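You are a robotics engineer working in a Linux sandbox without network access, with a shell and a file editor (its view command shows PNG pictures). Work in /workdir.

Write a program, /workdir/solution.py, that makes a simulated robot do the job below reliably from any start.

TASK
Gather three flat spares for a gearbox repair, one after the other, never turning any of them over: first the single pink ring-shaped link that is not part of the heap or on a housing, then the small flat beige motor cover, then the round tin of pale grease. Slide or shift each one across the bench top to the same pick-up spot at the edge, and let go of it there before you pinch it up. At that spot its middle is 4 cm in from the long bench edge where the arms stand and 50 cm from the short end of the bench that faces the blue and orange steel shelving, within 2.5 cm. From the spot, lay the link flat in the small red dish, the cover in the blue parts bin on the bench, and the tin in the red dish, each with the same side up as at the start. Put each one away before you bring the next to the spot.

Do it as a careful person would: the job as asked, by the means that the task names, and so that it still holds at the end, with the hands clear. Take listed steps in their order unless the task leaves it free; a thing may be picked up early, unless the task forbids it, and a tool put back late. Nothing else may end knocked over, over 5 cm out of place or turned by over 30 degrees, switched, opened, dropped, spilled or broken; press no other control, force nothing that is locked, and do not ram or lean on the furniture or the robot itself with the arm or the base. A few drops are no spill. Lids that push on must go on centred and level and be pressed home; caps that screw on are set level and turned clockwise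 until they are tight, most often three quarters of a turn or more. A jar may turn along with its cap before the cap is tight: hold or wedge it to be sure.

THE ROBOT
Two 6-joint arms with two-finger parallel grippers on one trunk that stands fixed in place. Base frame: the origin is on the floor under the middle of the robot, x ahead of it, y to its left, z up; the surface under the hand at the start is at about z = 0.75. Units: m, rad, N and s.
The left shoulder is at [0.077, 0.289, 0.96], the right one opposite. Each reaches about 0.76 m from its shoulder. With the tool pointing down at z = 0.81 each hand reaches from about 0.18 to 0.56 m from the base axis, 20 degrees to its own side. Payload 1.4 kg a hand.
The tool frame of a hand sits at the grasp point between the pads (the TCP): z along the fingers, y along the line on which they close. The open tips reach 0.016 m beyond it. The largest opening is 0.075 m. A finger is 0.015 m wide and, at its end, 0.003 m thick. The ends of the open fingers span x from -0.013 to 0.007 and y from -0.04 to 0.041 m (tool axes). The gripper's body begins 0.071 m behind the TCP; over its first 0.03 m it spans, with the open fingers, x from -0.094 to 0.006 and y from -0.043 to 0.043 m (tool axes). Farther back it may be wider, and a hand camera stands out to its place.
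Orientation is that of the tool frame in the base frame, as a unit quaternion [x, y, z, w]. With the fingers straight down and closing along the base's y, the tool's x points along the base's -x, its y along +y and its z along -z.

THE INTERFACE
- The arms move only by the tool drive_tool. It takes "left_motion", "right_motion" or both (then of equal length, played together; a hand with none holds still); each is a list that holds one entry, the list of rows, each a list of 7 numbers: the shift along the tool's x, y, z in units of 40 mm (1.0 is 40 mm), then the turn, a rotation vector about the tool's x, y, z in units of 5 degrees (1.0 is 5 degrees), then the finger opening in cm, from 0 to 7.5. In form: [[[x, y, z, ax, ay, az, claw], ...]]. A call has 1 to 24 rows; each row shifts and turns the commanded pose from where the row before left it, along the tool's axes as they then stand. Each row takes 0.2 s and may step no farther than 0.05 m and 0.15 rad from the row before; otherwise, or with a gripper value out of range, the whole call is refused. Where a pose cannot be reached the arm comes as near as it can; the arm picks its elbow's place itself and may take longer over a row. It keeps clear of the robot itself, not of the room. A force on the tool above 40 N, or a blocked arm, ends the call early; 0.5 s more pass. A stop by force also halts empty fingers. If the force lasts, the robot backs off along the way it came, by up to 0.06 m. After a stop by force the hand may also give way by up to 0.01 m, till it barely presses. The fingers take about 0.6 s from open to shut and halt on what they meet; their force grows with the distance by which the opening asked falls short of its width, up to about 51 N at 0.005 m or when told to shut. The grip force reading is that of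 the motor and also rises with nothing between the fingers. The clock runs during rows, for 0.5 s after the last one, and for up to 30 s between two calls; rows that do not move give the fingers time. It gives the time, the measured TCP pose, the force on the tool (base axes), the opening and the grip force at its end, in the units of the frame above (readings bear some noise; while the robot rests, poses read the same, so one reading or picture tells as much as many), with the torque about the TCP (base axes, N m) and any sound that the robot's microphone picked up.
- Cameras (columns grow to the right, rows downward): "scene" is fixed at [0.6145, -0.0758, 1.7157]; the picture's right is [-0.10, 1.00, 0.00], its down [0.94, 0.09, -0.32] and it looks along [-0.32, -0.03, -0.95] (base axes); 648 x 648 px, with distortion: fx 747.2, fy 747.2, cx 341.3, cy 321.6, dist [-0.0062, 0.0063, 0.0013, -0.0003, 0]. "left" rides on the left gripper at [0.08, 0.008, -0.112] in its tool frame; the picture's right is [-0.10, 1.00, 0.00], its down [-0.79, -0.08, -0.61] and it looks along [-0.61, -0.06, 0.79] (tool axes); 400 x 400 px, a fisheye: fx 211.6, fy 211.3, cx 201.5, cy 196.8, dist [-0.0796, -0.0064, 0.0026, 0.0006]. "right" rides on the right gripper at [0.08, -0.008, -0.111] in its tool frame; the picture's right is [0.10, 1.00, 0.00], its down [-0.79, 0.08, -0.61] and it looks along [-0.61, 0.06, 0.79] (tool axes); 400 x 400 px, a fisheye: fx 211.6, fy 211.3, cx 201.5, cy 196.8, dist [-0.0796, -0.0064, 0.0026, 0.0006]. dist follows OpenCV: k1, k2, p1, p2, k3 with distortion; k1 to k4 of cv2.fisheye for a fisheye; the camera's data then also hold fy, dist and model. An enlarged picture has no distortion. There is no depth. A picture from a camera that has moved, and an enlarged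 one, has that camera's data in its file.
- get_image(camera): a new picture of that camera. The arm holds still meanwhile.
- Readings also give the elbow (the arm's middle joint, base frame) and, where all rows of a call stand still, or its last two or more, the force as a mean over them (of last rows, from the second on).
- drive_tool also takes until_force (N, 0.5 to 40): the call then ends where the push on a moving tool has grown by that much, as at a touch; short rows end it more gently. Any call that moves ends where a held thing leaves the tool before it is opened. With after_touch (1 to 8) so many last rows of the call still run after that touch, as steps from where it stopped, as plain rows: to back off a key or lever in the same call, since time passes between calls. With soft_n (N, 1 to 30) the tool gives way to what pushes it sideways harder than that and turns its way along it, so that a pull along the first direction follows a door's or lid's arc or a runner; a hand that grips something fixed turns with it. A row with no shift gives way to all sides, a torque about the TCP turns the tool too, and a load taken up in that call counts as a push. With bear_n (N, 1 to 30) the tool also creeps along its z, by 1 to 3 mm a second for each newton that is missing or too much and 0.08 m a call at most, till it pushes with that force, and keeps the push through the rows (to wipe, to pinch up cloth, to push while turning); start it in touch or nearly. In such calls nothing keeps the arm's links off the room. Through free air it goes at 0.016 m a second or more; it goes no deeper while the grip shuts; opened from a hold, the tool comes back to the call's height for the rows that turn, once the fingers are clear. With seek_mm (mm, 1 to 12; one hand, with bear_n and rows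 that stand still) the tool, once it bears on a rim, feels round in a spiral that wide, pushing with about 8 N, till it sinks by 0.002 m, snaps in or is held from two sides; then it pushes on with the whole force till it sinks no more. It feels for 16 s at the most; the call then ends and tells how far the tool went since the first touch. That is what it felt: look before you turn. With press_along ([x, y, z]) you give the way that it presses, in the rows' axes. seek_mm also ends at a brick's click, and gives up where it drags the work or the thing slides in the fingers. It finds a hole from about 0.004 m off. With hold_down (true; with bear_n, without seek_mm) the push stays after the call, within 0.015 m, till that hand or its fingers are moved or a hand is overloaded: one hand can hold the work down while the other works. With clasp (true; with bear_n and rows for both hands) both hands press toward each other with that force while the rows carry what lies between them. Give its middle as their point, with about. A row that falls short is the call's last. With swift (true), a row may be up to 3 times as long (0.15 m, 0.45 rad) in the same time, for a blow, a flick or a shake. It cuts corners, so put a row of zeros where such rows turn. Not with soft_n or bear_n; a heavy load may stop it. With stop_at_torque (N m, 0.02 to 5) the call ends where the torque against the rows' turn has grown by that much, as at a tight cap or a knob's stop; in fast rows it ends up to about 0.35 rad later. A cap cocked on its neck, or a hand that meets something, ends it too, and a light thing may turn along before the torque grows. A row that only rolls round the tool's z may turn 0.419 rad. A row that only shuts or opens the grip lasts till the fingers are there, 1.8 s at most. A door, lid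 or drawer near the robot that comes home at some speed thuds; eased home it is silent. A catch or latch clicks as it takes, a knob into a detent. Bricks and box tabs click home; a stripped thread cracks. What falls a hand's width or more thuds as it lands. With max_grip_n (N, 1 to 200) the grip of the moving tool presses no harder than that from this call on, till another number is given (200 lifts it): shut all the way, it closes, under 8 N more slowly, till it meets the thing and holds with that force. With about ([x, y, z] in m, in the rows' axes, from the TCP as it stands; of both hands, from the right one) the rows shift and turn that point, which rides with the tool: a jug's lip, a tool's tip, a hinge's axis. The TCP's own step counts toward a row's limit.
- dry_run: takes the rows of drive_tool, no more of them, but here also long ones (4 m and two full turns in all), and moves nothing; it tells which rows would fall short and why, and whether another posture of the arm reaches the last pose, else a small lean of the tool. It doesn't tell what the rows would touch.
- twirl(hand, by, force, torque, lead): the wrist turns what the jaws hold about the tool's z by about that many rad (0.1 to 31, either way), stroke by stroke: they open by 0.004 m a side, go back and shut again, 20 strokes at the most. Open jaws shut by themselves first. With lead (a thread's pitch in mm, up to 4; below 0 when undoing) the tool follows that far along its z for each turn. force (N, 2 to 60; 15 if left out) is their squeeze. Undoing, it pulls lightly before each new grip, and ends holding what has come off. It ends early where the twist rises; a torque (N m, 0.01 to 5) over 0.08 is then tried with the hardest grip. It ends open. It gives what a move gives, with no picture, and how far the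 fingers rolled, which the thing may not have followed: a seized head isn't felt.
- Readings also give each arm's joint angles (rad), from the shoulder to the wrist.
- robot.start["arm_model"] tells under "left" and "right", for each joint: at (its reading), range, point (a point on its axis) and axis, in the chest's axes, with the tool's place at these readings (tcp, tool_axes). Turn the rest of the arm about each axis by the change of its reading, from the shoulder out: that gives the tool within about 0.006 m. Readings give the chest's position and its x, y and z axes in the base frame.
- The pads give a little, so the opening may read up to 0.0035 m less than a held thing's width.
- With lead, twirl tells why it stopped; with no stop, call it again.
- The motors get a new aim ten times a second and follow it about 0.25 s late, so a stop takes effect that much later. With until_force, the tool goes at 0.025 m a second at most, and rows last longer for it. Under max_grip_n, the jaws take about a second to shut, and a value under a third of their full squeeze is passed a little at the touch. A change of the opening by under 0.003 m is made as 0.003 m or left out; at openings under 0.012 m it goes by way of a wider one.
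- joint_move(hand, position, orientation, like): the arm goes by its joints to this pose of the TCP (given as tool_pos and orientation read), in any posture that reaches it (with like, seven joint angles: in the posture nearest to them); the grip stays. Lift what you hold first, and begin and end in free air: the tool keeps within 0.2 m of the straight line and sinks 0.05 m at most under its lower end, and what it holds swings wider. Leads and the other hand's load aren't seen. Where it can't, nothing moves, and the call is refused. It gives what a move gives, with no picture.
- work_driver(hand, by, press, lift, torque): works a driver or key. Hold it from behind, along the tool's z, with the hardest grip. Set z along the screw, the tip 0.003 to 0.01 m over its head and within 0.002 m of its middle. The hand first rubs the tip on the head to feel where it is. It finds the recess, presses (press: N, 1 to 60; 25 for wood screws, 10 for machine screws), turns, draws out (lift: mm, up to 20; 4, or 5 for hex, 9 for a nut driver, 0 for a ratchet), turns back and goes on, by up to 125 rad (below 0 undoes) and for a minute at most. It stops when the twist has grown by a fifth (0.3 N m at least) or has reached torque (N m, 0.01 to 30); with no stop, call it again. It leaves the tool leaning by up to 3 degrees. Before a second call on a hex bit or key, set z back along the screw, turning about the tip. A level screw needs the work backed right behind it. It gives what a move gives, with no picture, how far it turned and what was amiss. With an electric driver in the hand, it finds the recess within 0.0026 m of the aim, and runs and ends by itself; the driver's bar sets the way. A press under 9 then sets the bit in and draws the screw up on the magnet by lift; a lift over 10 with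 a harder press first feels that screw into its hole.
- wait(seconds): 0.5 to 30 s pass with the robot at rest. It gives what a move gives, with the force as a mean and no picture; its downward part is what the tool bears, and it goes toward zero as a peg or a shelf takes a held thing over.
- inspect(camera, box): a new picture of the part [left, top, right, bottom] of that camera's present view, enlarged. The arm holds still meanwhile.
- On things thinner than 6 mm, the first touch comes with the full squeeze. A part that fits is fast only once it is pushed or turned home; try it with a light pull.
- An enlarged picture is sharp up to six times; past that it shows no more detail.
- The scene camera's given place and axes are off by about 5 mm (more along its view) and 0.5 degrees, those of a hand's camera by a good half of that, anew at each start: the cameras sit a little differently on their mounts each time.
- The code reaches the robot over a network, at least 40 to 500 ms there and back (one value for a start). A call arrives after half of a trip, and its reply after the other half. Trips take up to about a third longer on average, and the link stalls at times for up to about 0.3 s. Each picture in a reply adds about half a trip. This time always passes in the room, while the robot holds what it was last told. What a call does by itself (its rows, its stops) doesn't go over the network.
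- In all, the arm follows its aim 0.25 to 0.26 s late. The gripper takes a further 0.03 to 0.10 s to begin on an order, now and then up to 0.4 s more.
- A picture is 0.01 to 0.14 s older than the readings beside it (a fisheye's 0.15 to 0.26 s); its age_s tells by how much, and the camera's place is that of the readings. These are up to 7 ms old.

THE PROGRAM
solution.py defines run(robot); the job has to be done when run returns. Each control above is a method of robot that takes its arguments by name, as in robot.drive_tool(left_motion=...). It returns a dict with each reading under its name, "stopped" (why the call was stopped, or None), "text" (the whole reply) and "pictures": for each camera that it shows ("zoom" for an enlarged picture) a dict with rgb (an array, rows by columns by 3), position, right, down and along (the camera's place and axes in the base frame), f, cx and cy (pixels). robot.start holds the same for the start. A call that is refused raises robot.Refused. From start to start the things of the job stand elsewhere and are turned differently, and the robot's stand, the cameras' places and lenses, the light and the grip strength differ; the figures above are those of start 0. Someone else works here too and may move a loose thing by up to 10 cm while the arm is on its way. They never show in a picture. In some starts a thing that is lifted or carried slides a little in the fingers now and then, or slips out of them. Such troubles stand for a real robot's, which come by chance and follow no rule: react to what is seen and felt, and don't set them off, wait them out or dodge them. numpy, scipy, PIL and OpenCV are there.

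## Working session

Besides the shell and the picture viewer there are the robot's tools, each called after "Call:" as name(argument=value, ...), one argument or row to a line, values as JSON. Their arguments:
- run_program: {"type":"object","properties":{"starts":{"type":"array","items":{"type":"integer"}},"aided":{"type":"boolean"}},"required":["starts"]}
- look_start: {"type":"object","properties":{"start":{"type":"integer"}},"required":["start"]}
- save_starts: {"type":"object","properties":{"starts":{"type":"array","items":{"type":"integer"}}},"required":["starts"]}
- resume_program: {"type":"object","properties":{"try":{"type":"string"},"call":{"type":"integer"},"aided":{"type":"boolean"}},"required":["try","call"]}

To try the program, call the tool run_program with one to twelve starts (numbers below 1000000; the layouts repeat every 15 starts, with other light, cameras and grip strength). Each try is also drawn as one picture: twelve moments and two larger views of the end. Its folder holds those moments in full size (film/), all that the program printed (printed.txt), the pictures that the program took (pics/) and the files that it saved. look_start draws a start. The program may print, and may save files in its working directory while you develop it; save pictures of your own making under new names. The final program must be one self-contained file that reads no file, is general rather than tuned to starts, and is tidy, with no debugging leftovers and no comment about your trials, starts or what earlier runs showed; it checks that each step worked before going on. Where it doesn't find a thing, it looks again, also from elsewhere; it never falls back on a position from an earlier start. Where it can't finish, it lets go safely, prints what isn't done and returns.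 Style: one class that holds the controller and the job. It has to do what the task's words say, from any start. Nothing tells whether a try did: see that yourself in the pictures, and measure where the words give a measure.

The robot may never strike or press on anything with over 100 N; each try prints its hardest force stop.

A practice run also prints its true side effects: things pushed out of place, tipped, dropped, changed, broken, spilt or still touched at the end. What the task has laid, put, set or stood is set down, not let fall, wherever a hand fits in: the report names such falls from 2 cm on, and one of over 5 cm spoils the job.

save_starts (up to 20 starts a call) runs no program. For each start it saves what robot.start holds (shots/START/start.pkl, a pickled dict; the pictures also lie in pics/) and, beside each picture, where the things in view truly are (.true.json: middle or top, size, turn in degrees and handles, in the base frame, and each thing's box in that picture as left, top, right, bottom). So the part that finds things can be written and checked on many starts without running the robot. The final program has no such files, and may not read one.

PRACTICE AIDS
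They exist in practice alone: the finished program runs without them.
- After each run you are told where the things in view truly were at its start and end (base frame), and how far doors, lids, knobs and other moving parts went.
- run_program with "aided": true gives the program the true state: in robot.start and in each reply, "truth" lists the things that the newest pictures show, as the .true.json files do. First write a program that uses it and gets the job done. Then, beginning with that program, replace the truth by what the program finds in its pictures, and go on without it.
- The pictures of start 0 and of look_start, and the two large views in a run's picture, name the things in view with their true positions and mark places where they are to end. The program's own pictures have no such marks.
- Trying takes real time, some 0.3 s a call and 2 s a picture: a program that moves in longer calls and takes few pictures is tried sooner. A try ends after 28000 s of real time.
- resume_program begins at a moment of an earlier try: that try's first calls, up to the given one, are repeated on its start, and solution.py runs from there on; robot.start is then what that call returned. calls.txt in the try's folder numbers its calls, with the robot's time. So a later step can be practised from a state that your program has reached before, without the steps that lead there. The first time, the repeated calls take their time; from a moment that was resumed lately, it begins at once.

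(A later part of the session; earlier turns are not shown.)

View /tmp/v1.png

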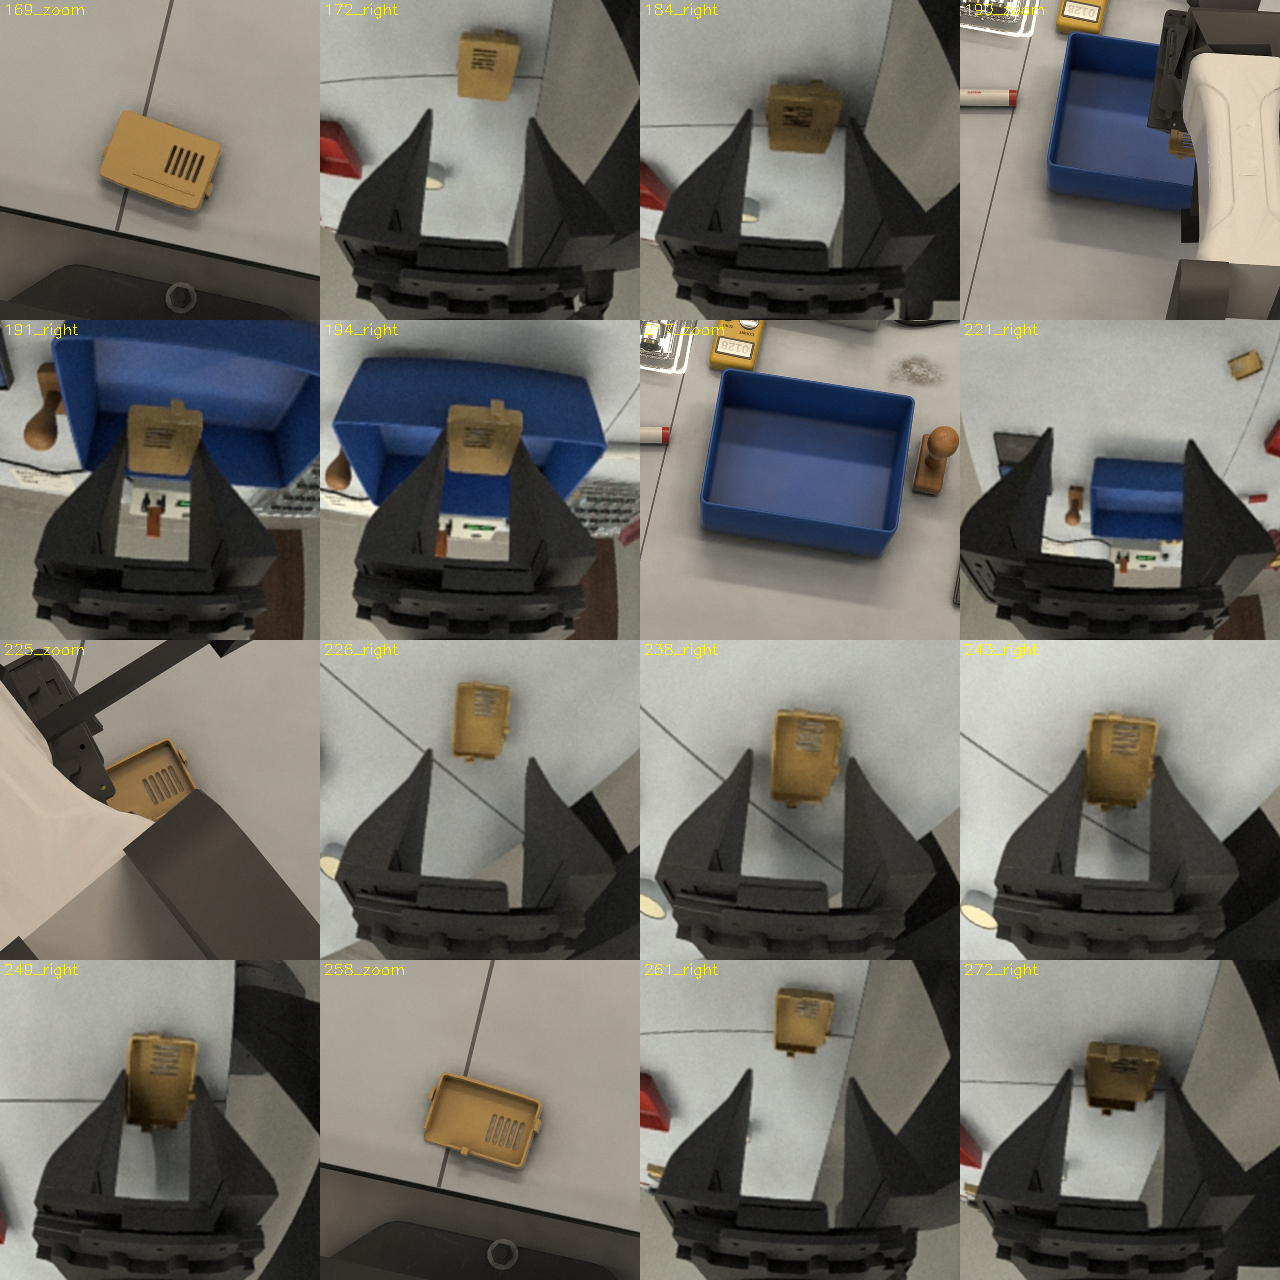

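View /tmp/v.png

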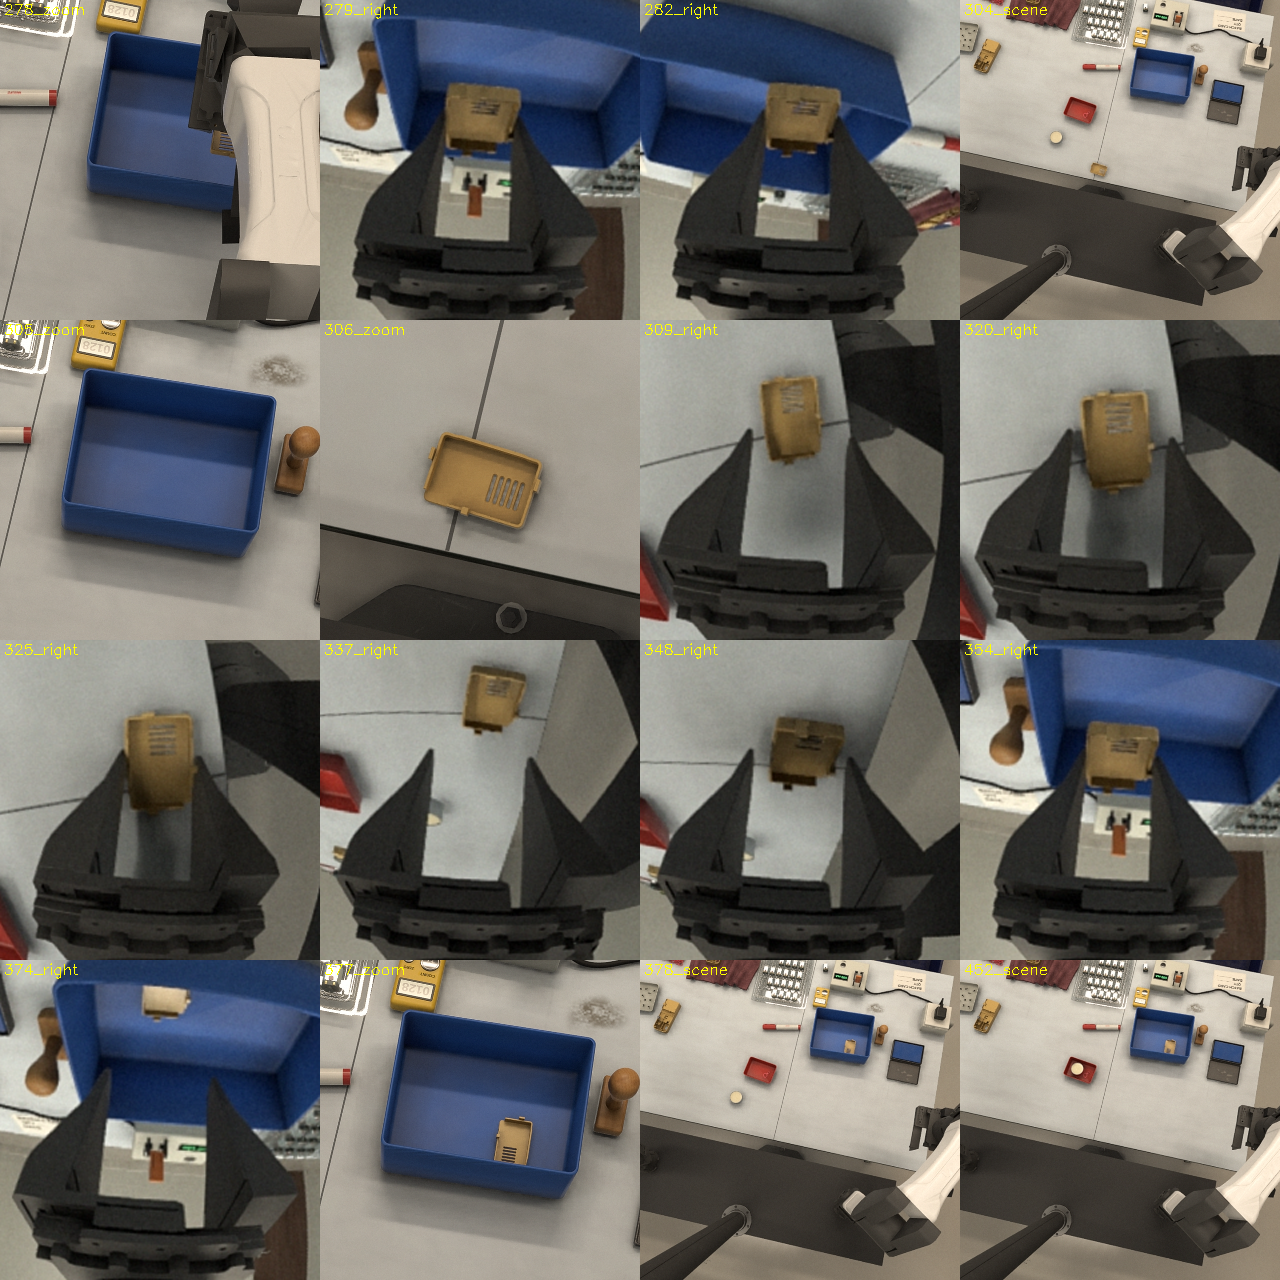

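```bash
cd /workdir && cat p2_vision.py
```

```text
# ---------------------------------------------------------------- pictures

def make_view(picture):
    """A picture with its lens, its pose and its colours measured against the bench top's."""
    view = SimpleNamespace(
        position=np.array(picture["position"], float),
        axes=Rotation.from_matrix(np.column_stack([picture[k] for k in ("right", "down", "along")])).as_matrix(),
        focal=np.array([picture["f"], picture.get("fy", picture["f"])], float),
        centre=np.array([picture["cx"], picture["cy"]], float) - 0.5,
        fisheye=picture.get("model") == "fisheye",
        dist=np.array(picture.get("dist", np.zeros(5)), float))
    colour = np.log(np.asarray(picture["rgb"], np.float32) + 4)
    colour -= bench_colour(view, colour)
    view.red, view.blue = colour[..., 0] - colour[..., 1], colour[..., 2] - colour[..., 1]
    view.light, view.white = np.exp(colour.max(axis=2)), np.exp(colour.min(axis=2))
    view.tint = np.hypot(view.red, view.blue)
    view.dark = (view.tint < 0.22) & (view.light < 0.42)
    return view


def bench_colour(view, colour):
    """The typical logarithmic colour of the well-lit bench top in a picture."""
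    rows, columns = np.mgrid[2:colour.shape[0]:5, 2:colour.shape[1]:5].reshape(2, -1)
    hits = on_level(view, np.c_[columns, rows], BENCH_Z)
    near = (hits[:, 0] > 0.2) & (hits[:, 0] < 0.75) & (np.abs(hits[:, 1]) < 0.5)
    samples = colour[rows, columns][near if near.sum() > 100 else slice(None)]
    white = np.zeros(3, np.float32)
    for spread in (0.38, 0.12):
        plain = samples[np.ptp(samples - white, axis=1) < spread]
        if len(plain) < 20:
            break
        white = np.median(plain[plain[:, 1] >= np.percentile(plain[:, 1], 60)], axis=0)
    return white


def project(view, points):
    """The pixels at which points of the map appear."""
    local = (np.atleast_2d(points) - view.position) @ view.axes
    if view.fisheye:
        radius = np.hypot(local[:, 0], local[:, 1]) + 1e-12
        angle = np.arctan2(radius, local[:, 2])
        bent = angle * np.polyval([*view.dist[::-1], 1], angle ** 2)
        flat = local[:, :2] * (bent / radius)[:, None]
    else:
        flat = cv2.projectPoints(local, np.zeros(3), np.zeros(3), np.eye(3), view.dist)[0][:, 0]
    return flat * view.focal + view.centre


def rays(view, pixels):
    """Unit directions in the map through pixels."""
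    if len(pixels) == 0:
        return np.zeros((0, 3))
    flat = (np.asarray(pixels, float) - view.centre) / view.focal
    if view.fisheye:
        angle = bent = np.hypot(flat[:, 0], flat[:, 1]) + 1e-12
        for _ in range(12):
            angle = bent / np.polyval([*view.dist[::-1], 1], np.minimum(angle, 1.6) ** 2)
        local = np.c_[flat * (np.sin(angle) / bent)[:, None], np.cos(angle)]
    else:
        local = np.c_[cv2.undistortPoints(flat[:, None], np.eye(3), view.dist)[:, 0], np.ones(len(flat))]
    return local / np.linalg.norm(local, axis=1, keepdims=True) @ view.axes.T


def on_level(view, pixels, z):
    """Where the rays through pixels meet a level; far off for those that do not."""
    directions = rays(view, pixels)
    return view.position + directions * ((z - view.position[2]) / np.minimum(directions[:, 2], -1e-3))[:, None]


def move_view(view, pivot, shift, turn):
    view.position, view.axes = pivot + shift + turn @ (view.position - pivot), turn @ view.axes


def box_round(view, point, half):
    """The square part of a picture that shows what lies within a distance of a point."""
    limits = np.array(view.light.shape[::-1]) - 1
    reach = min(half * view.focal[0] / np.linalg.norm(point - view.position), limits.min() / 2)
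    middle = np.clip(project(view, point)[0], reach, limits - reach)
    return [int(value) for value in (*(middle - reach), *(middle + reach))]


def sample(image, pixels, beyond):
    return ndimage.map_coordinates(image, [pixels[:, 1], pixels[:, 0]], order=1, cval=beyond, output=float)


def hull_of(corners, eye):
    """Those corners of a convex body that make its outline as seen from above, in order."""
    offsets = corners - eye
    return corners[cv2.convexHull(np.float32(offsets[:, :2] / offsets[:, 2:]), returnPoints=False)[:, 0]]


def miss_angles(corners, eye, directions):
    """By what angle each ray passes a convex body; below zero where it hits."""
    offsets = hull_of(corners, eye) - eye
    normals = np.cross(offsets, np.roll(offsets, 1, axis=0))
    lengths = np.linalg.norm(normals, axis=1)
    normals = normals[lengths > 1e-9] / lengths[lengths > 1e-9, None]
    normals *= -np.sign(normals @ offsets.mean(axis=0))[:, None]
    return (directions @ normals.T).max(axis=1)


def contour_of(view, body, place):
    """Pixels round a convex body at a place, also beyond the picture."""
    hull = hull_of(put(body, place), view.position)
    border = np.linspace(hull, np.roll(hull, -1, axis=0), 4, endpoint=False, axis=1).reshape(-1, 3)
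    return np.float32(np.clip(project(view, border), -2000, 2000))


def mask_of(view, contour):
    return cv2.fillPoly(np.zeros(view.light.shape, np.uint8), [np.int32(np.round(contour * 16))], 1, shift=4) > 0


def silhouette(view, body, place):
    return mask_of(view, contour_of(view, body, place))


def hide(view, points):
    """Keep the part of a picture that some points span from being taken for the bench top's edge."""
    view.white[mask_of(view, cv2.convexHull(np.float32(project(view, points)))[:, 0])] = np.nan


def colour_match(view, name, places):
    """An image that exceeds 1 where a pixel has the thing's colour."""
    red, blue = view.red, view.blue
    if name == "bin":
        return np.where(blue > 0.1, blue - red, 0) / 0.4
    if name in ("dish", "link"):
        redness = np.where(blue > -0.5 * red - 0.05, red, 0)
        if name == "dish":
            return redness / 0.33
        match = redness / 0.18
        if "dish" in places:
            match[ndimage.binary_dilation(silhouette(view, THINGS["dish"].body, places["dish"]), np.ones((3, 3)))] = 0
            floor = silhouette(view, DISH_FLOOR, places["dish"]) & silhouette(view, DISH_MOUTH, places["dish"])
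            floor &= red > 0.5
            if floor.any():
                match[floor] = (cv2.GaussianBlur(blue, (0, 0), 0.6)[floor] - np.median(blue[floor])) / 0.055
        return match
    yellowness = np.where((blue < 0.03 - red) & (view.light > 0.3), red - blue, 0)
    if name == "cover":
        on_blue = "bin" in places and silhouette(view, THINGS["bin"].body, places["bin"])
        return yellowness / np.where(on_blue, 0.14, 0.32)
    deep = cv2.dilate(cv2.erode(np.uint8(yellowness > 0.38), np.ones((3, 3))), np.ones((9, 9))) > 0
    return np.where(deep, 0, yellowness) / 0.14


def colour_blobs(view, name, places):
    """The patches of a thing's colour: each one's mask, and the part of its border that is in plain sight."""
    match = np.float32(colour_match(view, name, places))
    labels, _ = ndimage.label(match > 1, np.ones((3, 3)))
    unclear = cv2.dilate(np.uint8(view.dark), np.ones((5, 5)), borderType=cv2.BORDER_CONSTANT, borderValue=1)
    for label, (rows, columns) in enumerate(ndimage.find_objects(labels), 1):
        if np.count_nonzero(labels[rows, columns] == label) < 20:
            continue
        window = np.s_[max(rows.start - 2, 0):rows.stop + 2, max(columns.start - 2, 0):columns.stop + 2]
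        own = np.where(np.isin(labels[window], (0, label)), np.minimum(match[window], 2), 0)
        fine = cv2.resize(np.float32(own), None, fx=4, fy=4, interpolation=cv2.INTER_LINEAR) > 1
        contours = cv2.findContours(np.uint8(fine), cv2.RETR_EXTERNAL, cv2.CHAIN_APPROX_NONE)[0]
        if not contours:
            continue
        contour = max(contours, key=len)[:, 0]
        hull = cv2.convexHull(contour)[:, 0]
        on_hull = cv2.polylines(np.zeros(fine.shape, np.uint8), [hull], True, 1, 12)[contour[:, 1], contour[:, 0]] > 0
        hull, plain = [(points + 0.5) / 4 - 0.5 + [window[1].start, window[0].start]
                       for points in (hull, hull if name == "link" else contour[on_hull])]
        if name not in ("link", "tin"):
            plain = plain[sample(unclear, plain, 1) < 0.5]
        if len(plain) >= 6:
            mask = mask_of(view, hull)
            yield SimpleNamespace(mask=mask, border=hull, plain=plain[::1 + len(plain) // 80],
                                  solidity=np.mean(match[mask] > 1))


def fit_place(view, name, guess, pixels):
    """The place near a guess at which a thing's outline runs through the pixels, and the misfit in pixels."""
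    directions = rays(view, pixels)

    def place_for(change):
        return guess + [change[0], change[1], 0, change[2], 0]

    def misfit(change):
        angles = miss_angles(put(THINGS[name].body, place_for(change)), view.position, directions)
        return np.r_[angles * view.focal[0], change * [30, 30, 1]]

    fit = least_squares(misfit, np.zeros(3), loss="soft_l1", x_scale=[0.005, 0.005, 0.2], max_nfev=25)
    return place_for(fit.x * [1, 1, name != "tin"]), float(np.mean(np.abs(fit.fun[:-3])))


def overlap(view, name, place, blob):
    """How well a blob and a thing at a place cover each other, from 0 to 1, leaving out what is hidden."""
    expected = silhouette(view, THINGS[name].body, place)
    seen = np.count_nonzero(expected & blob.mask)
    if seen < 0.4 * np.count_nonzero(expected):
        return 0.0
    return seen / np.count_nonzero(blob.mask | (expected & ~view.dark))


def container_at(point, places):
    """The name of the container that a point lies in, or None."""
    return next((name for name, place in places.items() if THINGS[name].hollow and lies_in(point, name, place)), None)


def find(view, name, places):
    """The blobs near the robot that may be a thing, each with the place that fits it best.

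    overlap tells how well they cover each other, and share how much of the thing would be in sight there.
    """
    thing = THINGS[name]
    for blob in colour_blobs(view, name, places):
        flat = on_level(view, blob.border, BENCH_Z + thing.height)
        middle, sides, angle = cv2.minAreaRect(np.float32(flat[:, :2]))
        if not (0.15 < middle[0] < 0.8 and abs(middle[1]) < 0.5 and 0.6 < max(sides) / thing.size[0] < 1.7):
            continue
        if name == "link" and blob.solidity > 0.92:
            continue
        yaw = np.radians(angle + 90 * (sides[0] < sides[1]))
        turns = {"link": (0, np.pi), "tin": (0,)}.get(name, (0, np.pi / 2))
        z = BENCH_Z + FLOOR_THICKNESS * bool(not thing.hollow and container_at(middle, places))
        fits = [fit_place(view, name, np.array([*middle, z, yaw + turn, side]), blob.plain)
                for turn in turns for side in ((1, -1) if name == "link" else (1,))]
        blob.place = min(fits, key=lambda fit: fit[1])[0]
        blob.overlap = overlap(view, name, blob.place, blob)
        contour = contour_of(view, thing.body, blob.place)
        blob.share = np.count_nonzero(mask_of(view, contour) & ~view.dark) / cv2.contourArea(contour)
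        yield blob


def trace_edge(view, starts, way):
    """Pixels at which the bench top ends, going from each start along a way."""
    shares = np.linspace(0, 1, int(np.linalg.norm(way) / 0.0005))
    pixels = []
    for start in starts:
        path = project(view, np.c_[start + np.outer(shares, way), np.full(len(shares), BENCH_Z)])
        run = np.r_[0, np.cumsum(np.linalg.norm(np.diff(path, axis=0), axis=1))]
        path = np.stack([np.interp(np.arange(0, run[-1], 0.5), run, axis) for axis in path.T], axis=1)
        if len(path) < 40:
            continue
        white = np.where(sample(view.tint, path, 1) < 0.3, sample(view.white, path, np.nan), np.nan)
        windows = np.lib.stride_tricks.sliding_window_view(white, 24)
        inner, outer = windows[:, :8].min(axis=1), windows[:, 13:].max(axis=1)
        drops = np.nonzero((inner > 0.6) & (outer < 0.84 * inner) & np.isfinite(windows).all(axis=1))[0]
        if len(drops):
            fall = windows[drops[0], 6:18]
            half = (fall[0] + fall.min()) / 2
            step = int(np.argmax(fall < half))
            past = (half - fall[step]) / max(fall[step - 1] - fall[step], 1e-6)
            index = drops[0] + 6 + step
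            pixels.append(path[index] + past * (path[index - 1] - path[index]))
    return np.reshape(pixels, (-1, 2))


def in_line(along, across, max_slope, band):
    """The mask of the points on the straight line that most of them keep to; empty if these are few."""
    best = np.zeros(len(along), bool)
    for i, j in itertools.combinations(range(0, len(along), 1 + len(along) // 60), 2):
        if abs(along[j] - along[i]) > 0.04:
            slope = (across[j] - across[i]) / (along[j] - along[i])
            close = np.abs(across - across[i] - slope * (along - along[i])) < band
            if abs(slope) < max_slope and close.sum() > best.sum():
                best = close
    return best & (best.sum() >= 8)


def long_edge_pixels(view, edge=None):
    """Pixels on the straight bench edge at which the arms stand; near that edge, once it is known."""
    pixels = trace_edge(view, [(0.42, y) for y in np.arange(-0.46, 0.5, 0.012)], np.array([-0.28, 0]))
    pixels = pixels[np.abs(on_level(view, pixels, PLATE_TOP)[:, 0] - PLATE_FRONT) > 0.012]
    if edge is not None:
        pixels = pixels[np.abs((on_level(view, pixels, BENCH_Z) - edge[0])[:, :2] @ edge_axes(edge)[0]) < 0.02]
    points = on_level(view, pixels, BENCH_Z)
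    return pixels[in_line(points[:, 1], points[:, 0], 0.2, 0.003)]


def find_long_edge(views):
    """Two points of the bench edge at which the arms stand, or None."""
    points = np.vstack([on_level(view, long_edge_pixels(view), BENCH_Z) for view in views])
    points = points[in_line(points[:, 1], points[:, 0], 0.1, 0.004)]
    if len(points) < 40:
        return None
    line = np.polyfit(points[:, 1], points[:, 0], 1)
    return np.array([[np.polyval(line, y), y, BENCH_Z] for y in (-0.3, 0.3)])


def edge_axes(edge):
    """Unit directions into the bench and along its long edge, to the left."""
    along = (edge[1] - edge[0])[:2] / distance(edge[1], edge[0])
    return np.array([along[1], -along[0]]), along


def find_corner(views, edge):
    """Where the long edge meets the short end on the robot's right, or None."""
    inward, along = edge_axes(edge)
    starts = [edge[0, :2] + inset * inward for inset in np.arange(0.02, 0.25, 0.008)]
    points = np.vstack([on_level(view, trace_edge(view, starts, -0.45 * along), BENCH_Z) for view in views])
    offsets = points[:, :2] - edge[0, :2]
    offsets = offsets[in_line(offsets @ inward, offsets @ along, 0.05, 0.006)]
    if len(offsets) < 18:
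        return None
    return edge[0, :2] + along * np.mean(offsets @ along)


def borders_like(view, name, places):
    """The rays through the plain border of each blob that has about the colour and the size of a thing."""
    area = np.count_nonzero(silhouette(view, THINGS[name].body, places[name]))
    return [rays(view, blob.plain) for blob in colour_blobs(view, name, places)
            if 0.15 * area < np.count_nonzero(blob.mask) < 2.2 * area]


def fit_camera(view, pivot, places, edge, spread):
    """The shift and the turn about a pivot that make a view agree with the map, and the landmarks that agree.

    spread is the shift and the turn to be expected. Landmarks are matched anew as the fit gets finer.
    """
    bodies = {name: put(THINGS[name].body, place) for name, place in places.items()}
    sights = {name: borders_like(view, name, places) for name in places}
    if edge is not None and len(pixels := long_edge_pixels(view, edge)):
        sights["edge"] = [rays(view, pixels)]

    def misses(change, name, directions):
        turn = Rotation.from_rotvec(change[3:]).as_matrix()
        eye = pivot + change[:3] + turn @ (view.position - pivot)
        if name in bodies:
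            return miss_angles(bodies[name], eye, directions @ turn.T) * view.focal[0]
        normal = np.cross(*(edge - eye))
        return directions @ turn.T @ normal / np.linalg.norm(normal) * view.focal[0]

    def misfit(change, matches, scale):
        every = [misses(change, *match) / scale for match in matches.items()]
        damped = [np.sign(miss) * np.sqrt(np.log1p(miss ** 2) * 24 / max(len(miss), 30)) for miss in every]
        return np.concatenate([*damped, change / np.repeat(spread, 3)])

    change = np.zeros(6)
    for gate, scale in ((32, 8), (9, 3), (3, 1.2), (1, 0.7)):
        matches = {}
        for name, borders in sights.items():
            offsets = [np.percentile(np.abs(misses(change, name, border)), 35) for border in borders]
            if min(offsets, default=gate) < gate:
                matches[name] = borders[np.argmin(offsets)]
        steps = np.repeat([0.005, 0.03], 3)
        change = least_squares(misfit, change, args=(matches, scale), x_scale=steps, max_nfev=20).x
    return change[:3], Rotation.from_rotvec(change[3:]).as_matrix(), list(matches)


def camera_from_fingertips(view, tool_axes, gap):
    """The hand camera's position in its tool frame, from the two fingertips in its picture, or None."""
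    labels, _ = ndimage.label(cv2.morphologyEx(np.uint8(view.dark), cv2.MORPH_OPEN, np.ones((3, 3))))
    rows, columns = np.nonzero(np.isin(labels, labels[-1][labels[-1] > 0]))
    if len(rows) < 100:
        return None
    directions = rays(view, np.c_[columns, rows]) @ tool_axes
    pitch = np.arctan2(directions[:, 0], directions[:, 2])
    across = directions[:, 1] / np.hypot(directions[:, 0], directions[:, 2])
    tips = []
    for finger in (across < 0, across > 0):
        if finger.sum() < 50:
            return None
        end = finger & (pitch > pitch[finger].max() - 0.006)
        tips.append((pitch[finger].max(), across[end].mean()))
    (pitch_a, across_a), (pitch_b, across_b) = tips
    if abs(pitch_a - pitch_b) > 0.015:
        return None
    reach, pitch = (gap + TIP_THICKNESS) / (across_b - across_a), (pitch_a + pitch_b) / 2
    return TIP_CORNER_IN_TOOL - reach * np.array([np.sin(pitch), (across_a + across_b) / 2, np.cos(pitch)])
```

```bash
cd /workdir && cat p1_geometry.py; cat build.sh; cat dev_tail.py
```

```text
"""Gather a link, a motor cover and a grease tin by way of a pick-up spot at the bench edge.

The scene camera maps the bench. Each hand camera is fitted to that map, which tells where the
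fingertips truly are. All positions are in the frame of that map.

A place (of a thing) is [x, y, z of its foot, yaw, side], where side is -1 for the mirror image.
A pose (of a hand) is [x, y, z of the fingertips, yaw, lean]. The hand's own axes are: toward the
heels of the wedge-shaped fingers, along the closing line, and up. A positive lean lifts the heels.
"""
import itertools
from types import SimpleNamespace

import cv2
import numpy as np
from scipy import ndimage
from scipy.optimize import least_squares
from scipy.spatial.transform import Rotation

# The job
ORDER = (("link", "dish"), ("cover", "bin"), ("tin", "dish"))
SPOT_FROM_EDGE = 0.04
SPOT_FROM_END = 0.50
SPOT_TOLERANCE = 0.008
STEPS_PER_SPARE = 20

# The robot and its bench; the shelving stands off the bench's end on the robot's right
BENCH_Z = 0.75
TRAVEL_Z = BENCH_Z + 0.105
FLOOR_THICKNESS = 0.004
WALL_THICKNESS = 0.003
SIDES = {"left": 1, "right": -1}
PLATE_FRONT, PLATE_TOP = 0.17, 0.895
TIP_IN_TOOL = np.array([0.0015, 0.0, 0.016])
TIP_CORNER_IN_TOOL = np.array([0.0066, 0.0, 0.0157])
SIGHT_IN_TOOL = np.array([-0.52, 0.0, 0.85])
SIGHT_LINE = np.linspace([0, 0, 0.003], [-0.078, 0, 0.128], 25)
TIP_HALF_WIDTH, TIP_THICKNESS = 0.0055, 0.0035
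HAND_TO_TOOL = np.diag([-1.0, 1.0, -1.0])
FULL_OPENING = 0.075
RELEASE_PLAY, SLIDE_PLAY = 0.006, 0.014
MAX_ROWS, MAX_SHIFT, MAX_TURN = 24, 0.045, 0.14
MAX_LAG, BLOCKED_LAG, TOUCH_LAG = 0.016, 0.013, 0.010
LANDING_SLACK = 0.012
FREE_LAG = np.array([0.007, 0.007, 0.006, 0.03, 0.03])

# Poses of the left hand; the right hand takes their mirror images
PARK_POSE = np.array([0.25, 0.45, 0.985, 0.0, 0.0])
OVERVIEW_POSE = np.array([0.30, 0.25, 0.99, 0.0, 0.1])
LOOK_POSES = np.array([[0.29, 0.33, 0.93, 0.0, 0.0], [0.31, 0.18, 0.91, -0.3, 0.0],
                       [0.42, 0.14, 0.98, 0.0, 0.5], [0.40, 0.0, 0.91, -0.4, 0.3]])

# Planning
LEANS = np.radians([-20, -10, 0, 6, 12, 17, 22, 28])
STEEP_LEANS = np.radians([-28, 22, 28])
YAWS = np.radians(np.arange(-180, 180, 15))
SLIGHT_SKEWS, WIDE_SKEWS = np.radians([0, -11, 11, -22, 22]), np.radians([-45, 45, -68, 68, 90])
DETOURS = (0, 0.025, -0.025, 0.05, -0.05, 0.08, -0.08, 0.12, -0.12)
HOVER = 0.035
CARRY_ROOM = 0.018
RISK_LIMIT, RESCUE_COST, BLIND_COST = 16.0, 4.0, 4.0

# Seeing: the errors (shift, turn) of a hand's pose before and after calibration, and what makes a find sure
RAW_ERROR, FINE_ERROR = (0.02, 0.08), (0.006, 0.025)
SURE_OVERLAP, SURE_SUM = 0.72, 1.45


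def rounded_box(length, width, radius, z, centre=(0.0, 0.0)):
    """Points round a level rectangle with rounded corners."""
    corners = []
    for quarter, sign in enumerate(((1, 1), (-1, 1), (-1, -1), (1, -1))):
        angle = (np.linspace(0, 1, 7) + quarter) * np.pi / 2
        middle = np.add(centre, np.multiply(sign, [length / 2 - radius, width / 2 - radius]))
        corners.append(middle + radius * np.c_[np.cos(angle), np.sin(angle)])
    flat = np.vstack(corners)
    return np.c_[flat, np.full(len(flat), z)]


def disc(radius, z, centre=(0.0, 0.0)):
    return rounded_box(2 * radius, 2 * radius, radius, z, centre)


# size, foot, radius and height give a thing's bulk; body holds the corners of its coloured part.
# A spare is pinched across its width, turned by twist, hold ahead of its middle, with the tips at tip_height.
# The fingers come down at opening, may miss by leeway (along, across), squeeze with grip (N) and take one of
# the leans, of which lean_cost tells how much a steep one is to be avoided.
# rescue (opening, turns, leans) gets a spare out of a tight place: the link is hooked by the low corner of the
# shut fingertips in its ring, and the cover is pinched far askew or lengthwise.
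THINGS = {
    "dish": SimpleNamespace(
        size=(0.100, 0.070), foot=(0.086, 0.056), radius=0.007, height=0.025, hollow=True,
        body=np.vstack([rounded_box(0.0995, 0.0695, 0.006, 0.025), rounded_box(0.086, 0.056, 0.006, 0)])),
    "bin": SimpleNamespace(
        size=(0.200, 0.150), foot=(0.192, 0.142), radius=0.007, height=0.075, hollow=True,
        body=np.vstack([rounded_box(0.199, 0.149, 0.006, 0.075), rounded_box(0.191, 0.141, 0.006, 0)])),
    "link": SimpleNamespace(
        size=(0.030, 0.0166), foot=(0.030, 0.0166), radius=0.004, height=0.003, hollow=False,
        body=np.vstack([disc(0.0039, 0.0015, (-0.0109, 0.0044)), disc(0.0027, 0.0015, (0.0121, 0.0056)),
                        disc(0.0074, 0.0015, (0.0030, -0.0009)), disc(0.0074, 0.0015, (0.0052, 0.0007))]),
        twist=0.25, hold=0.004, tip_height=0.0, opening=0.028, leeway=(0.002, 0.004), grip=5, lean_cost=15.0,
        leans=LEANS[:-1], rescue=(0.0, YAWS, STEEP_LEANS)),
    "cover": SimpleNamespace(
        size=(0.056, 0.036), foot=(0.056, 0.036), radius=0.004, height=0.012, hollow=False,
        body=np.vstack([rounded_box(0.052, 0.035, 0.002, z) for z in (0.0045, 0.012)]),
        twist=0.0, hold=0.0, tip_height=0.003, opening=0.052, leeway=(0.006, 0.006), grip=6, lean_cost=2.0,
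        leans=LEANS, rescue=(0.074, np.r_[WIDE_SKEWS, WIDE_SKEWS + np.pi], LEANS)),
    "tin": SimpleNamespace(
        size=(0.042, 0.042), foot=(0.042, 0.042), radius=0.021, height=0.020, hollow=False,
        body=disc(0.020, 0.0194),
        twist=0.0, hold=0.0, tip_height=0.008, opening=0.056, leeway=(0.004, 0.005), grip=7, lean_cost=2.0,
        leans=LEANS, rescue=None),
}
DISH_FLOOR, DISH_MOUTH = rounded_box(0.086, 0.056, 0.006, 0.006), rounded_box(0.092, 0.062, 0.006, 0.025)


# ---------------------------------------------------------------- geometry

def wrap(angle):
    return (angle + np.pi) % (2 * np.pi) - np.pi


def heading(yaw):
    return np.stack([np.cos(yaw), np.sin(yaw)], axis=-1)


def distance(a, b):
    """The level distance between two points, places or poses."""
    return float(np.hypot(a[0] - b[0], a[1] - b[1]))


def at_height(pose, z):
    return np.r_[pose[:2], z, pose[3:]]


def raised(pose, by):
    return at_height(pose, pose[2] + by)


def put(points, place):
    """Points of a thing, from its own frame to the map."""
    cos, sin = heading(place[3])
    return (points * [1, place[4], 1]) @ np.array([[cos, sin, 0], [-sin, cos, 0], [0, 0, 1]]) + place[:3]


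def hand_axes(poses):
    """The hand's axes as matrix columns, for one pose or many."""
    return Rotation.from_euler("ZY", np.asarray(poses)[..., 3:5] * [1, -1]).as_matrix()


def at_poses(poses, points):
    """For each pose, where points that are given in the hand's axes lie in the map."""
    return poses[:, None, :3] + points @ hand_axes(poses).transpose(0, 2, 1)


def finger_points(gap):
    """Points that outline the fingers, in the hand's axes."""
    points = []
    for up in (0, 0.005, 0.010, 0.015, 0.021, 0.028, 0.036, 0.045, 0.055, 0.066, 0.082):
        heel = np.interp(up, (0, 0.045, 0.057, 0.066), (TIP_HALF_WIDTH, 0.048, 0.064, 0.096))
        thickness = np.interp(up, (0, 0.027, 0.066, 0.082), (0.003, 0.0075, 0.029, 0.034))
        for ahead in np.linspace(-TIP_HALF_WIDTH, heel, 2 + int(heel / 0.012)):
            for across in (gap / 2, gap / 2 + thickness):
                points += [(ahead, across, up), (ahead, -across, up)]
    return np.array(points)


def hand_points(gap):
    """Points that outline the fingers, the gripper's body and its camera, in the hand's axes."""
    body = itertools.product(np.linspace(-0.006, 0.096, 7), np.linspace(-0.047, 0.047, 7), (0.082,))
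    camera = itertools.product((-0.112, -0.094, -0.075), (-0.026, 0.026), (0.122, 0.145))
    return np.vstack([finger_points(gap), *body, *camera])


def in_hand(pose, place):
    """A place as seen from the fingertips, in level axes that turn with the hand."""
    cos, sin = heading(pose[3])
    x, y, z = place[:3] - pose[:3]
    return np.array([x * cos + y * sin, y * cos - x * sin, z, place[3] - pose[3], place[4]])


def under_hand(pose, held):
    """The place of a held spare; the reverse of in_hand."""
    return np.r_[put(held[None, :3], np.r_[pose[:4], 1])[0], pose[3] + held[3], held[4]]


def load_outline(poses, name, held):
    """For each pose, points that cover the foot of a held spare."""
    thing = THINGS[name]
    rim = rounded_box(*thing.size, thing.radius, 0)[::2]
    foot = np.vstack([rim, (rim + np.roll(rim, 1, axis=0)) / 2, rim[::2] / 2, np.zeros(3)])
    return at_poses(poses * [1, 1, 1, 1, 0], put(foot, held))


def outline(poses, name, gap, held):
    """For each pose, points that outline the hand and the spare that it holds, if any."""
    points = at_poses(poses, hand_points(gap))
    return points if held is None else np.concatenate([points, load_outline(poses, name, held)], axis=1)


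def box_distance(points, place, half_length, half_width, radius):
    """The level distance from a rounded rectangle at a place; below zero inside."""
    cos, sin = heading(place[3])
    x, y = points[..., 0] - place[0], points[..., 1] - place[1]
    along = np.abs(x * cos + y * sin) - half_length + radius
    across = np.abs(y * cos - x * sin) - half_width + radius
    return prism_distance(along, across) - radius


def prism_distance(beside, above):
    return np.hypot(np.maximum(beside, 0), np.maximum(above, 0)) + np.minimum(np.maximum(beside, above), 0)


def lies_in(points, container, place):
    thing = THINGS[container]
    return box_distance(np.asarray(points), place, thing.size[0] / 2, thing.size[1] / 2, thing.radius) < 0


def room_for(poses, points, places):
    """For each pose, the distance of its points from the nearest thing or container wall; below zero within.

    To be safe, a container's corners count as sharp from outside and as round from inside.
    """
    room = np.full(len(poses), 0.05)
    for name, place in places.items():
        thing = THINGS[name]
        near = np.linalg.norm(poses[:, :2] - place[:2], axis=1) < thing.size[0] + 0.1
        low = points[near][:, points[..., 2].min(axis=0) < place[2] + thing.height + 0.03]
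        if low.size:
            up = low[..., 2] - place[2]
            inside = (lies_in(poses[near], name, place) & thing.hollow)[:, None]
            share = np.where(inside, np.clip(up / thing.height, 0, 1), 1)
            halves = [(foot + (top - foot) * share) / 2 for foot, top in zip(thing.foot, thing.size)]
            radius = inside * thing.radius if thing.hollow else thing.radius
            beside = box_distance(low, place, *halves, radius)
            beside = np.where(inside, -beside - WALL_THICKNESS, beside)
            room[near] = np.minimum(room[near], prism_distance(beside, up - thing.height).min(axis=1))
    return room


def has_moved(name, place, other, by):
    """Whether two places of a thing differ by more than a distance, at its middle or by a turn at its ends."""
    symmetry = {"link": 1, "tin": 0}.get(name, 2)
    turn = abs(wrap(symmetry * (place[3] - other[3]))) / max(symmetry, 1)
    return max(distance(place, other), turn * THINGS[name].size[0] / 2) > by


def pinch_pose(name, place, yaw, lean):
    """The hand's pose for pinching a spare at a place; leaning tips meet a thin one only near their low corner."""
    thing = THINGS[name]
    corner = 1.75 * TIP_HALF_WIDTH * lean - 0.001 if thing.tip_height == 0 else 0
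    z = place[2] + thing.tip_height + TIP_HALF_WIDTH * abs(np.sin(lean))
    return np.r_[place[:2] + thing.hold * heading(place[3]) + corner * heading(yaw), z, yaw, lean]


def poses_over(points, yaws, lean, held):
    """The hand's poses, at each of the yaws, that bring the foot of a held spare to each of the points."""
    offsets = np.array([put(held[None, :3], np.array([0, 0, 0, yaw, 1]))[0] for yaw in yaws])
    tips = (np.atleast_2d(points)[:, None] - offsets).reshape(-1, 3)
    return np.c_[tips, np.resize(yaws, len(tips)), np.full(len(tips), lean)]


def between(start, end, step):
    """Evenly spaced poses after start, up to end; a turn counts as much as a shift at 0.12 m."""
    change = end - start
    count = int(max(np.linalg.norm(change[:3]), 0.12 * np.linalg.norm(change[3:])) / step) + 1
    return start + np.outer(np.arange(1, count + 1) / count, change)


def shortfall(value, wanted, unit):
    """A cost that grows as a value falls short of what is wanted."""
    return (np.maximum(wanted - value, 0) / unit) ** 2


def aloft(poses):
    """Poses brought up to the height of travel, with the heels no lower than the tips."""
    return np.maximum(poses, [-np.inf, -np.inf, TRAVEL_Z, -np.inf, 0])


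def arm_shape(model, chest):
    """The lengths and the wrist's limit that decide an arm's reach, from its joint model."""
    points, axes = np.array(model["point"]), np.array(model["axis"])
    wrist = points[6] + axes[6] * ((points[5] - points[6]) @ axes[6])
    links = np.array([points[3] - points[1], points[4] - points[3], wrist - points[4]])
    lengths = np.linalg.norm(links, axis=1)
    return SimpleNamespace(
        base=points[0, :2] + chest[:2],
        shoulder=(distance(points[1], points[0]), points[1, 2] + chest[2]),
        lengths=lengths,
        wrist=HAND_TO_TOOL @ (np.array(model["tool_axes"]) @ (wrist - model["tcp"]) - TIP_IN_TOOL),
        max_bend=np.arccos(links[1] @ links[2] / lengths[1:].prod()) + model["range"][4][1] - model["at"][4])


def posture(arm, poses):
    """For each pose: the share of its full length to which an arm stretches, and its wrist's bend and roll."""
    shape, axes = arm.shape, arm.turn.T @ hand_axes(poses)
    upper, fore, last = shape.lengths
    wrist = poses[:, :3] - arm.shift + axes @ shape.wrist
    outward = wrist[:, :2] - shape.base
    radius = np.linalg.norm(outward, axis=1)
    tilt = np.arctan2((axes[:, :2, 2] * outward).sum(axis=1) / radius, axes[:, 2, 2])
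    out, up = radius + last * np.sin(tilt) - shape.shoulder[0], wrist[:, 2] + last * np.cos(tilt) - shape.shoulder[1]
    span = np.hypot(out, up)
    dip = np.arccos(np.minimum((fore ** 2 + span ** 2 - upper ** 2) / (2 * fore * span), 1)) - np.arctan2(up, out)
    yaws = poses[:, 3] - np.arctan2(arm.turn[1, 0], arm.turn[0, 0])
    return span / (upper + fore), np.pi / 2 + tilt - dip, yaws - np.arctan2(outward[:, 1], outward[:, 0])


def strain(arm, poses, rise):
    """For each pose, a cost for coming near the arm's limits: there, after a plumb rise, or aloft."""
    stretch, _, roll = posture(arm, poses)
    bend = posture(arm, poses + [0, 0, rise, 0, 0])[1]
    return (shortfall(1 - stretch, 0.07, 0.02) + shortfall(1 - posture(arm, aloft(poses))[0], 0.04, 0.015)
            + shortfall(arm.shape.max_bend - bend, 0.13, 0.025)
            + shortfall(-np.abs(roll), -np.radians(92), np.radians(7)))
#!/bin/bash
cd /workdir
cat p1_geometry.py <(echo) p2_vision.py <(echo) p3_job.py > lib.py
if [ "$1" = final ]; then cp lib.py solution.py; else cat lib.py dev_tail.py > solution.py; fi
python -c "import ast;ast.parse(open('solution.py').read())" && wc -l solution.py


# ================= development only =================
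import pickle, time, traceback, functools
NAME={'crank link':'link','motor cover':'cover','grease tin':'tin','reject dish':'dish','pin bin':'bin'}
DEV=[]; CALLS=[]; TRUE={}
def say(*a): DEV.append(' '.join(str(x) for x in a))
def mm(v): return '['+' '.join(f'{x*1000:.1f}' for x in v)+']'
def pp(p): return '['+' '.join(f'{x*1000:.1f}' for x in p[:3])+f' {np.degrees(p[3]):.0f} {np.degrees(p[4]):.0f}]'
def pl(p): return '['+' '.join(f'{x*1000:.1f}' for x in p[:3])+f' {np.degrees(wrap(p[3])):.0f} {p[4]:.0f}]'
def truth(r):
    out=''
    for t in r.get('truth') or []:
        if t['name'] in NAME and 'centre' in t:
            n=NAME[t['name']]; v=np.r_[t['centre'],t.get('yaw',0),t.get('tilt',0)]
            if n not in TRUE or np.abs((v-TRUE[n])*[1000,1000,1000,.5,.5]).max()>0.8:
                out+=f' |{n} {mm(v[:3])} y{v[3]:.0f} t{v[4]:.0f}'; TRUE[n]=v
        if 'strip' in t['name'] and 'spot' not in TRUE:
            TRUE['spot']=np.array([t['top'][0]-.135+.04,t['top'][1]-.85+.5]); out+=f" |spot {mm(TRUE['spot'])}"
    return out
class Spy:
    def __init__(s,robot): s._r=robot; s.start=robot.start; s.Refused=robot.Refused; s.job=None; CALLS.append(('start',{},robot.start)); say('start',truth(robot.start))
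    def __getattr__(s,name):
        def call(**kw):
            r=getattr(s._r,name)(**kw); CALLS.append((name,kw,r)); j=s.job
            if name=='drive_tool':
                h='left' if 'left_motion' in kw else 'right'
                p=j.in_map(h,np.array(r[h+'_tool_pos']),Rotation.from_quat(r[h+'_orientation']).as_matrix())
                say(f'    {len(CALLS)-1} t{r["time_s"]:.0f} {h[0]} n{len(kw[h+"_motion"][0])}',pp(p),'lag',mm((p-j.aim(h))[:3]),f'g{r[h+"_finger_gap"]*1000:.1f}/{r[h+"_grasp_force"]:.0f} F',np.round(r[h+'_wrist_force']).astype(int),r['stopped'] or '',*['SHORT '+str(v) for k,v in r.items() if 'out of reach' in k],truth(r))
            else: say(f'    {len(CALLS)-1} {name}',*kw.values(),truth(r))
            return r
        return call
def traced(name,show):
    f=getattr(SpareGatherer,name)
    @functools.wraps(f)
    def g(self,*a,**k):
        t=time.process_time()
        if show is None: say('==',name,*[x for x in a if isinstance(x,str)])
        try: r=f(self,*a,**k)
        except RuntimeError as e: say('  !!',name,e); raise
        if show: say('  ',name,show(self,r,*a,**k),f'({time.process_time()-t:.1f}s)')
        return r
    setattr(SpareGatherer,name,g)
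def rel(j,n): return pl(j.places[n])+(' d'+mm(j.places[n][:2]-TRUE[n][:2]) if n in TRUE else '')
def crashlog(name):
    f=getattr(SpareGatherer,name)
    def g(self,*a,**k):
        try: return f(self,*a,**k)
        except RuntimeError: raise
        except Exception: say(traceback.format_exc()); raise
    setattr(SpareGatherer,name,g)
crashlog('prepare'); crashlog('gather')
for n in ('slide_to_spot','put_away','pinch','carry','release','withdraw','calibrate','locate'): traced(n,None)
traced('plan_slide',lambda j,r,*a: r and f'{r.hand} {pp(r.pose)} cost {r.cost:.1f} path '+' '.join(pp(p) for p in r.path))
traced('hover_over',lambda j,r,*a: f'{r.hand} {pp(r.pose)} cost {r.cost:.1f}')
traced('plan_approach',lambda j,r,n,g: mm((r-g.pose)[:3]))
traced('prepare',lambda j,r: f'spot {mm(j.spot)} edge {mm(j.edge[:,0])} mounts '+' '.join(mm(a.mount) for a in j.arms.values())+' spot err '+(mm(j.spot[:2]-TRUE['spot']-np.mean([j.places[n][:2]-TRUE[n][:2] for n in ('link','cover') if n in TRUE and n in j.places],axis=0)) if 'spot' in TRUE else ''))
traced('survey',lambda j,r,*a,**k: ' '.join(f'{n}{"" if n in r[1] else "?"}{rel(j,n)}' for n in j.places))
traced('note',lambda j,r,v,n,*a: f'{n} {a} {r} '+(rel(j,n) if r else '')+' cands '+' '.join(f'{b.overlap:.2f}/{b.share:.2f}/{b.score:.2f}' for b in j.candidates(v,n)))
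_av=SpareGatherer.aligned_view
def aligned_view(j,h,*a,**k):
    s0=j.arms[h].shift; v=_av(j,h,*a,**k)
    say('   align',h,','.join(v.landmarks),'d',mm(j.arms[h].shift-s0),'shift',mm(j.arms[h].shift),'turn',np.round(Rotation.from_matrix(j.arms[h].turn).as_rotvec(degrees=True),1)); return v
SpareGatherer.aligned_view=aligned_view
VIEWS=[]
_mk=make_view
def make_view(p):
    v=_mk(p); v.call=len(CALLS)-1; return v
_note=SpareGatherer.note
def note(j,v,n,*a):
    VIEWS.append(('note',v.call,n,v.position,v.axes,dict(j.places),dict(TRUE))); return _note(j,v,n,*a)
SpareGatherer.note=note
_fc=fit_camera
def fit_camera(v,pivot,places,edge,spread):
    VIEWS.append(('fit',v.call,(pivot,edge,spread),v.position,v.axes,dict(places),dict(TRUE))); return _fc(v,pivot,places,edge,spread)
_cbt=SpareGatherer.calibrate_by_touch
def cbt(j,h,z): say('   touch',h,f'dz {(j.pose(h)[2]-z)*1000:.1f}'); _cbt(j,h,z)
SpareGatherer.calibrate_by_touch=cbt
def run(robot):
    resumed='arm_model' not in robot.start
    if resumed: robot.start.update(RESUME_START); SpareGatherer.stated_camera=lambda j,h: np.array([.08,.008*SIDES[h],-.1115])
    spy=Spy(robot); j=SpareGatherer(spy); spy.job=j
    if resumed:
        for a in j.arms.values(): a.unsure=True
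    try: j.run()
    except Exception: say(traceback.format_exc()); print(traceback.format_exc()[-600:])
    finally:
        pickle.dump(VIEWS,open('views.pkl','wb'))
        open('dev.txt','w').write('\n'.join(DEV)+'\n')
        pickle.dump([(n,k,{**r,'pictures':{c:{**p,'rgb':None} for c,p in (r.get('pictures') or {}).items()}}) for n,k,r in CALLS],open('log.pkl','wb'))
RESUME_START={'arm_model': {'left': {'at': [0.58259, 0.35064, 0.0, 1.40429, 1.38509, 1.579, 0.58451], 'range': [[-2.58309, 3.01942], [-1.53589, 2.05949], [0.0, 0.0], [0.03491, 3.05433], [-1.53589, 1.53589], [0.03491, 3.10669], [-2.05949, 2.05949]], 'point': [[0.06, 0.3, -0.0409], [0.0767, 0.289, 0.0], [0.0767, 0.289, 0.0], [0.1524, 0.2391, 0.2479], [0.3627, 0.1006, 0.2621], [0.3958, 0.0788, 0.1881], [0.363, 0.1007, 0.1528]], 'axis': [[0.0, 0.0, -1.0], [0.5501, 0.8351, 0.0], [0.0, 0.0, 0.0], [0.5501, 0.8351, 0.0], [0.5501, 0.8351, 0.0], [0.8351, -0.5501, 0.0015], [-0.0057, -0.0059, 1.0]], 'slides': [False, False, False, False, False, False, False], 'tcp': [0.3198, 0.1014, 0.0215], 'tool_axes': [[-1.0, -0.0019, -0.0058], [-0.0019, 1.0, 0.0059], [0.0057, 0.0059, -1.0]]}, 'right': {'at': [0.29252, 0.24784, 0.0, 1.54182, 1.35525, 1.56678, 0.29304], 'range': [[-2.58309, 3.01942], [-1.53589, 2.05949], [0.0, 0.0], [0.03491, 3.05433], [-1.53589, 1.53589], [0.03491, 3.10669], [-2.05949, 2.05949]], 'point': [[0.06, -0.3, -0.0409], [0.0791, -0.2942, 0.0], [0.0791, -0.2942, 0.0], [0.1412, -0.2755, 0.2559], [0.3826, -0.2028, 0.2613], [0.4202, -0.1915, 0.1872], [0.3823, -0.2028, 0.152]], 'axis': [[0.0, 0.0, 1.0], [-0.2883, 0.9575, 0.0], [0.0, 0.0, 0.0], [-0.2883, 0.9575, 0.0], [-0.2883, 0.9575, 0.0], [-0.9575, -0.2883, 0.0033], [-0.0044, 0.0029, -1.0]], 'slides': [False, False, False, False, False, False, False], 'tcp':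 [0.3377, -0.2024, 0.0212], 'tool_axes': [[-1.0, 0.0005, 0.0044], [0.0005, 1.0, 0.0029], [-0.0044, 0.0029, -1.0]]}}, 'chest position': [0.0001, 0.0002, 0.9601]}
```

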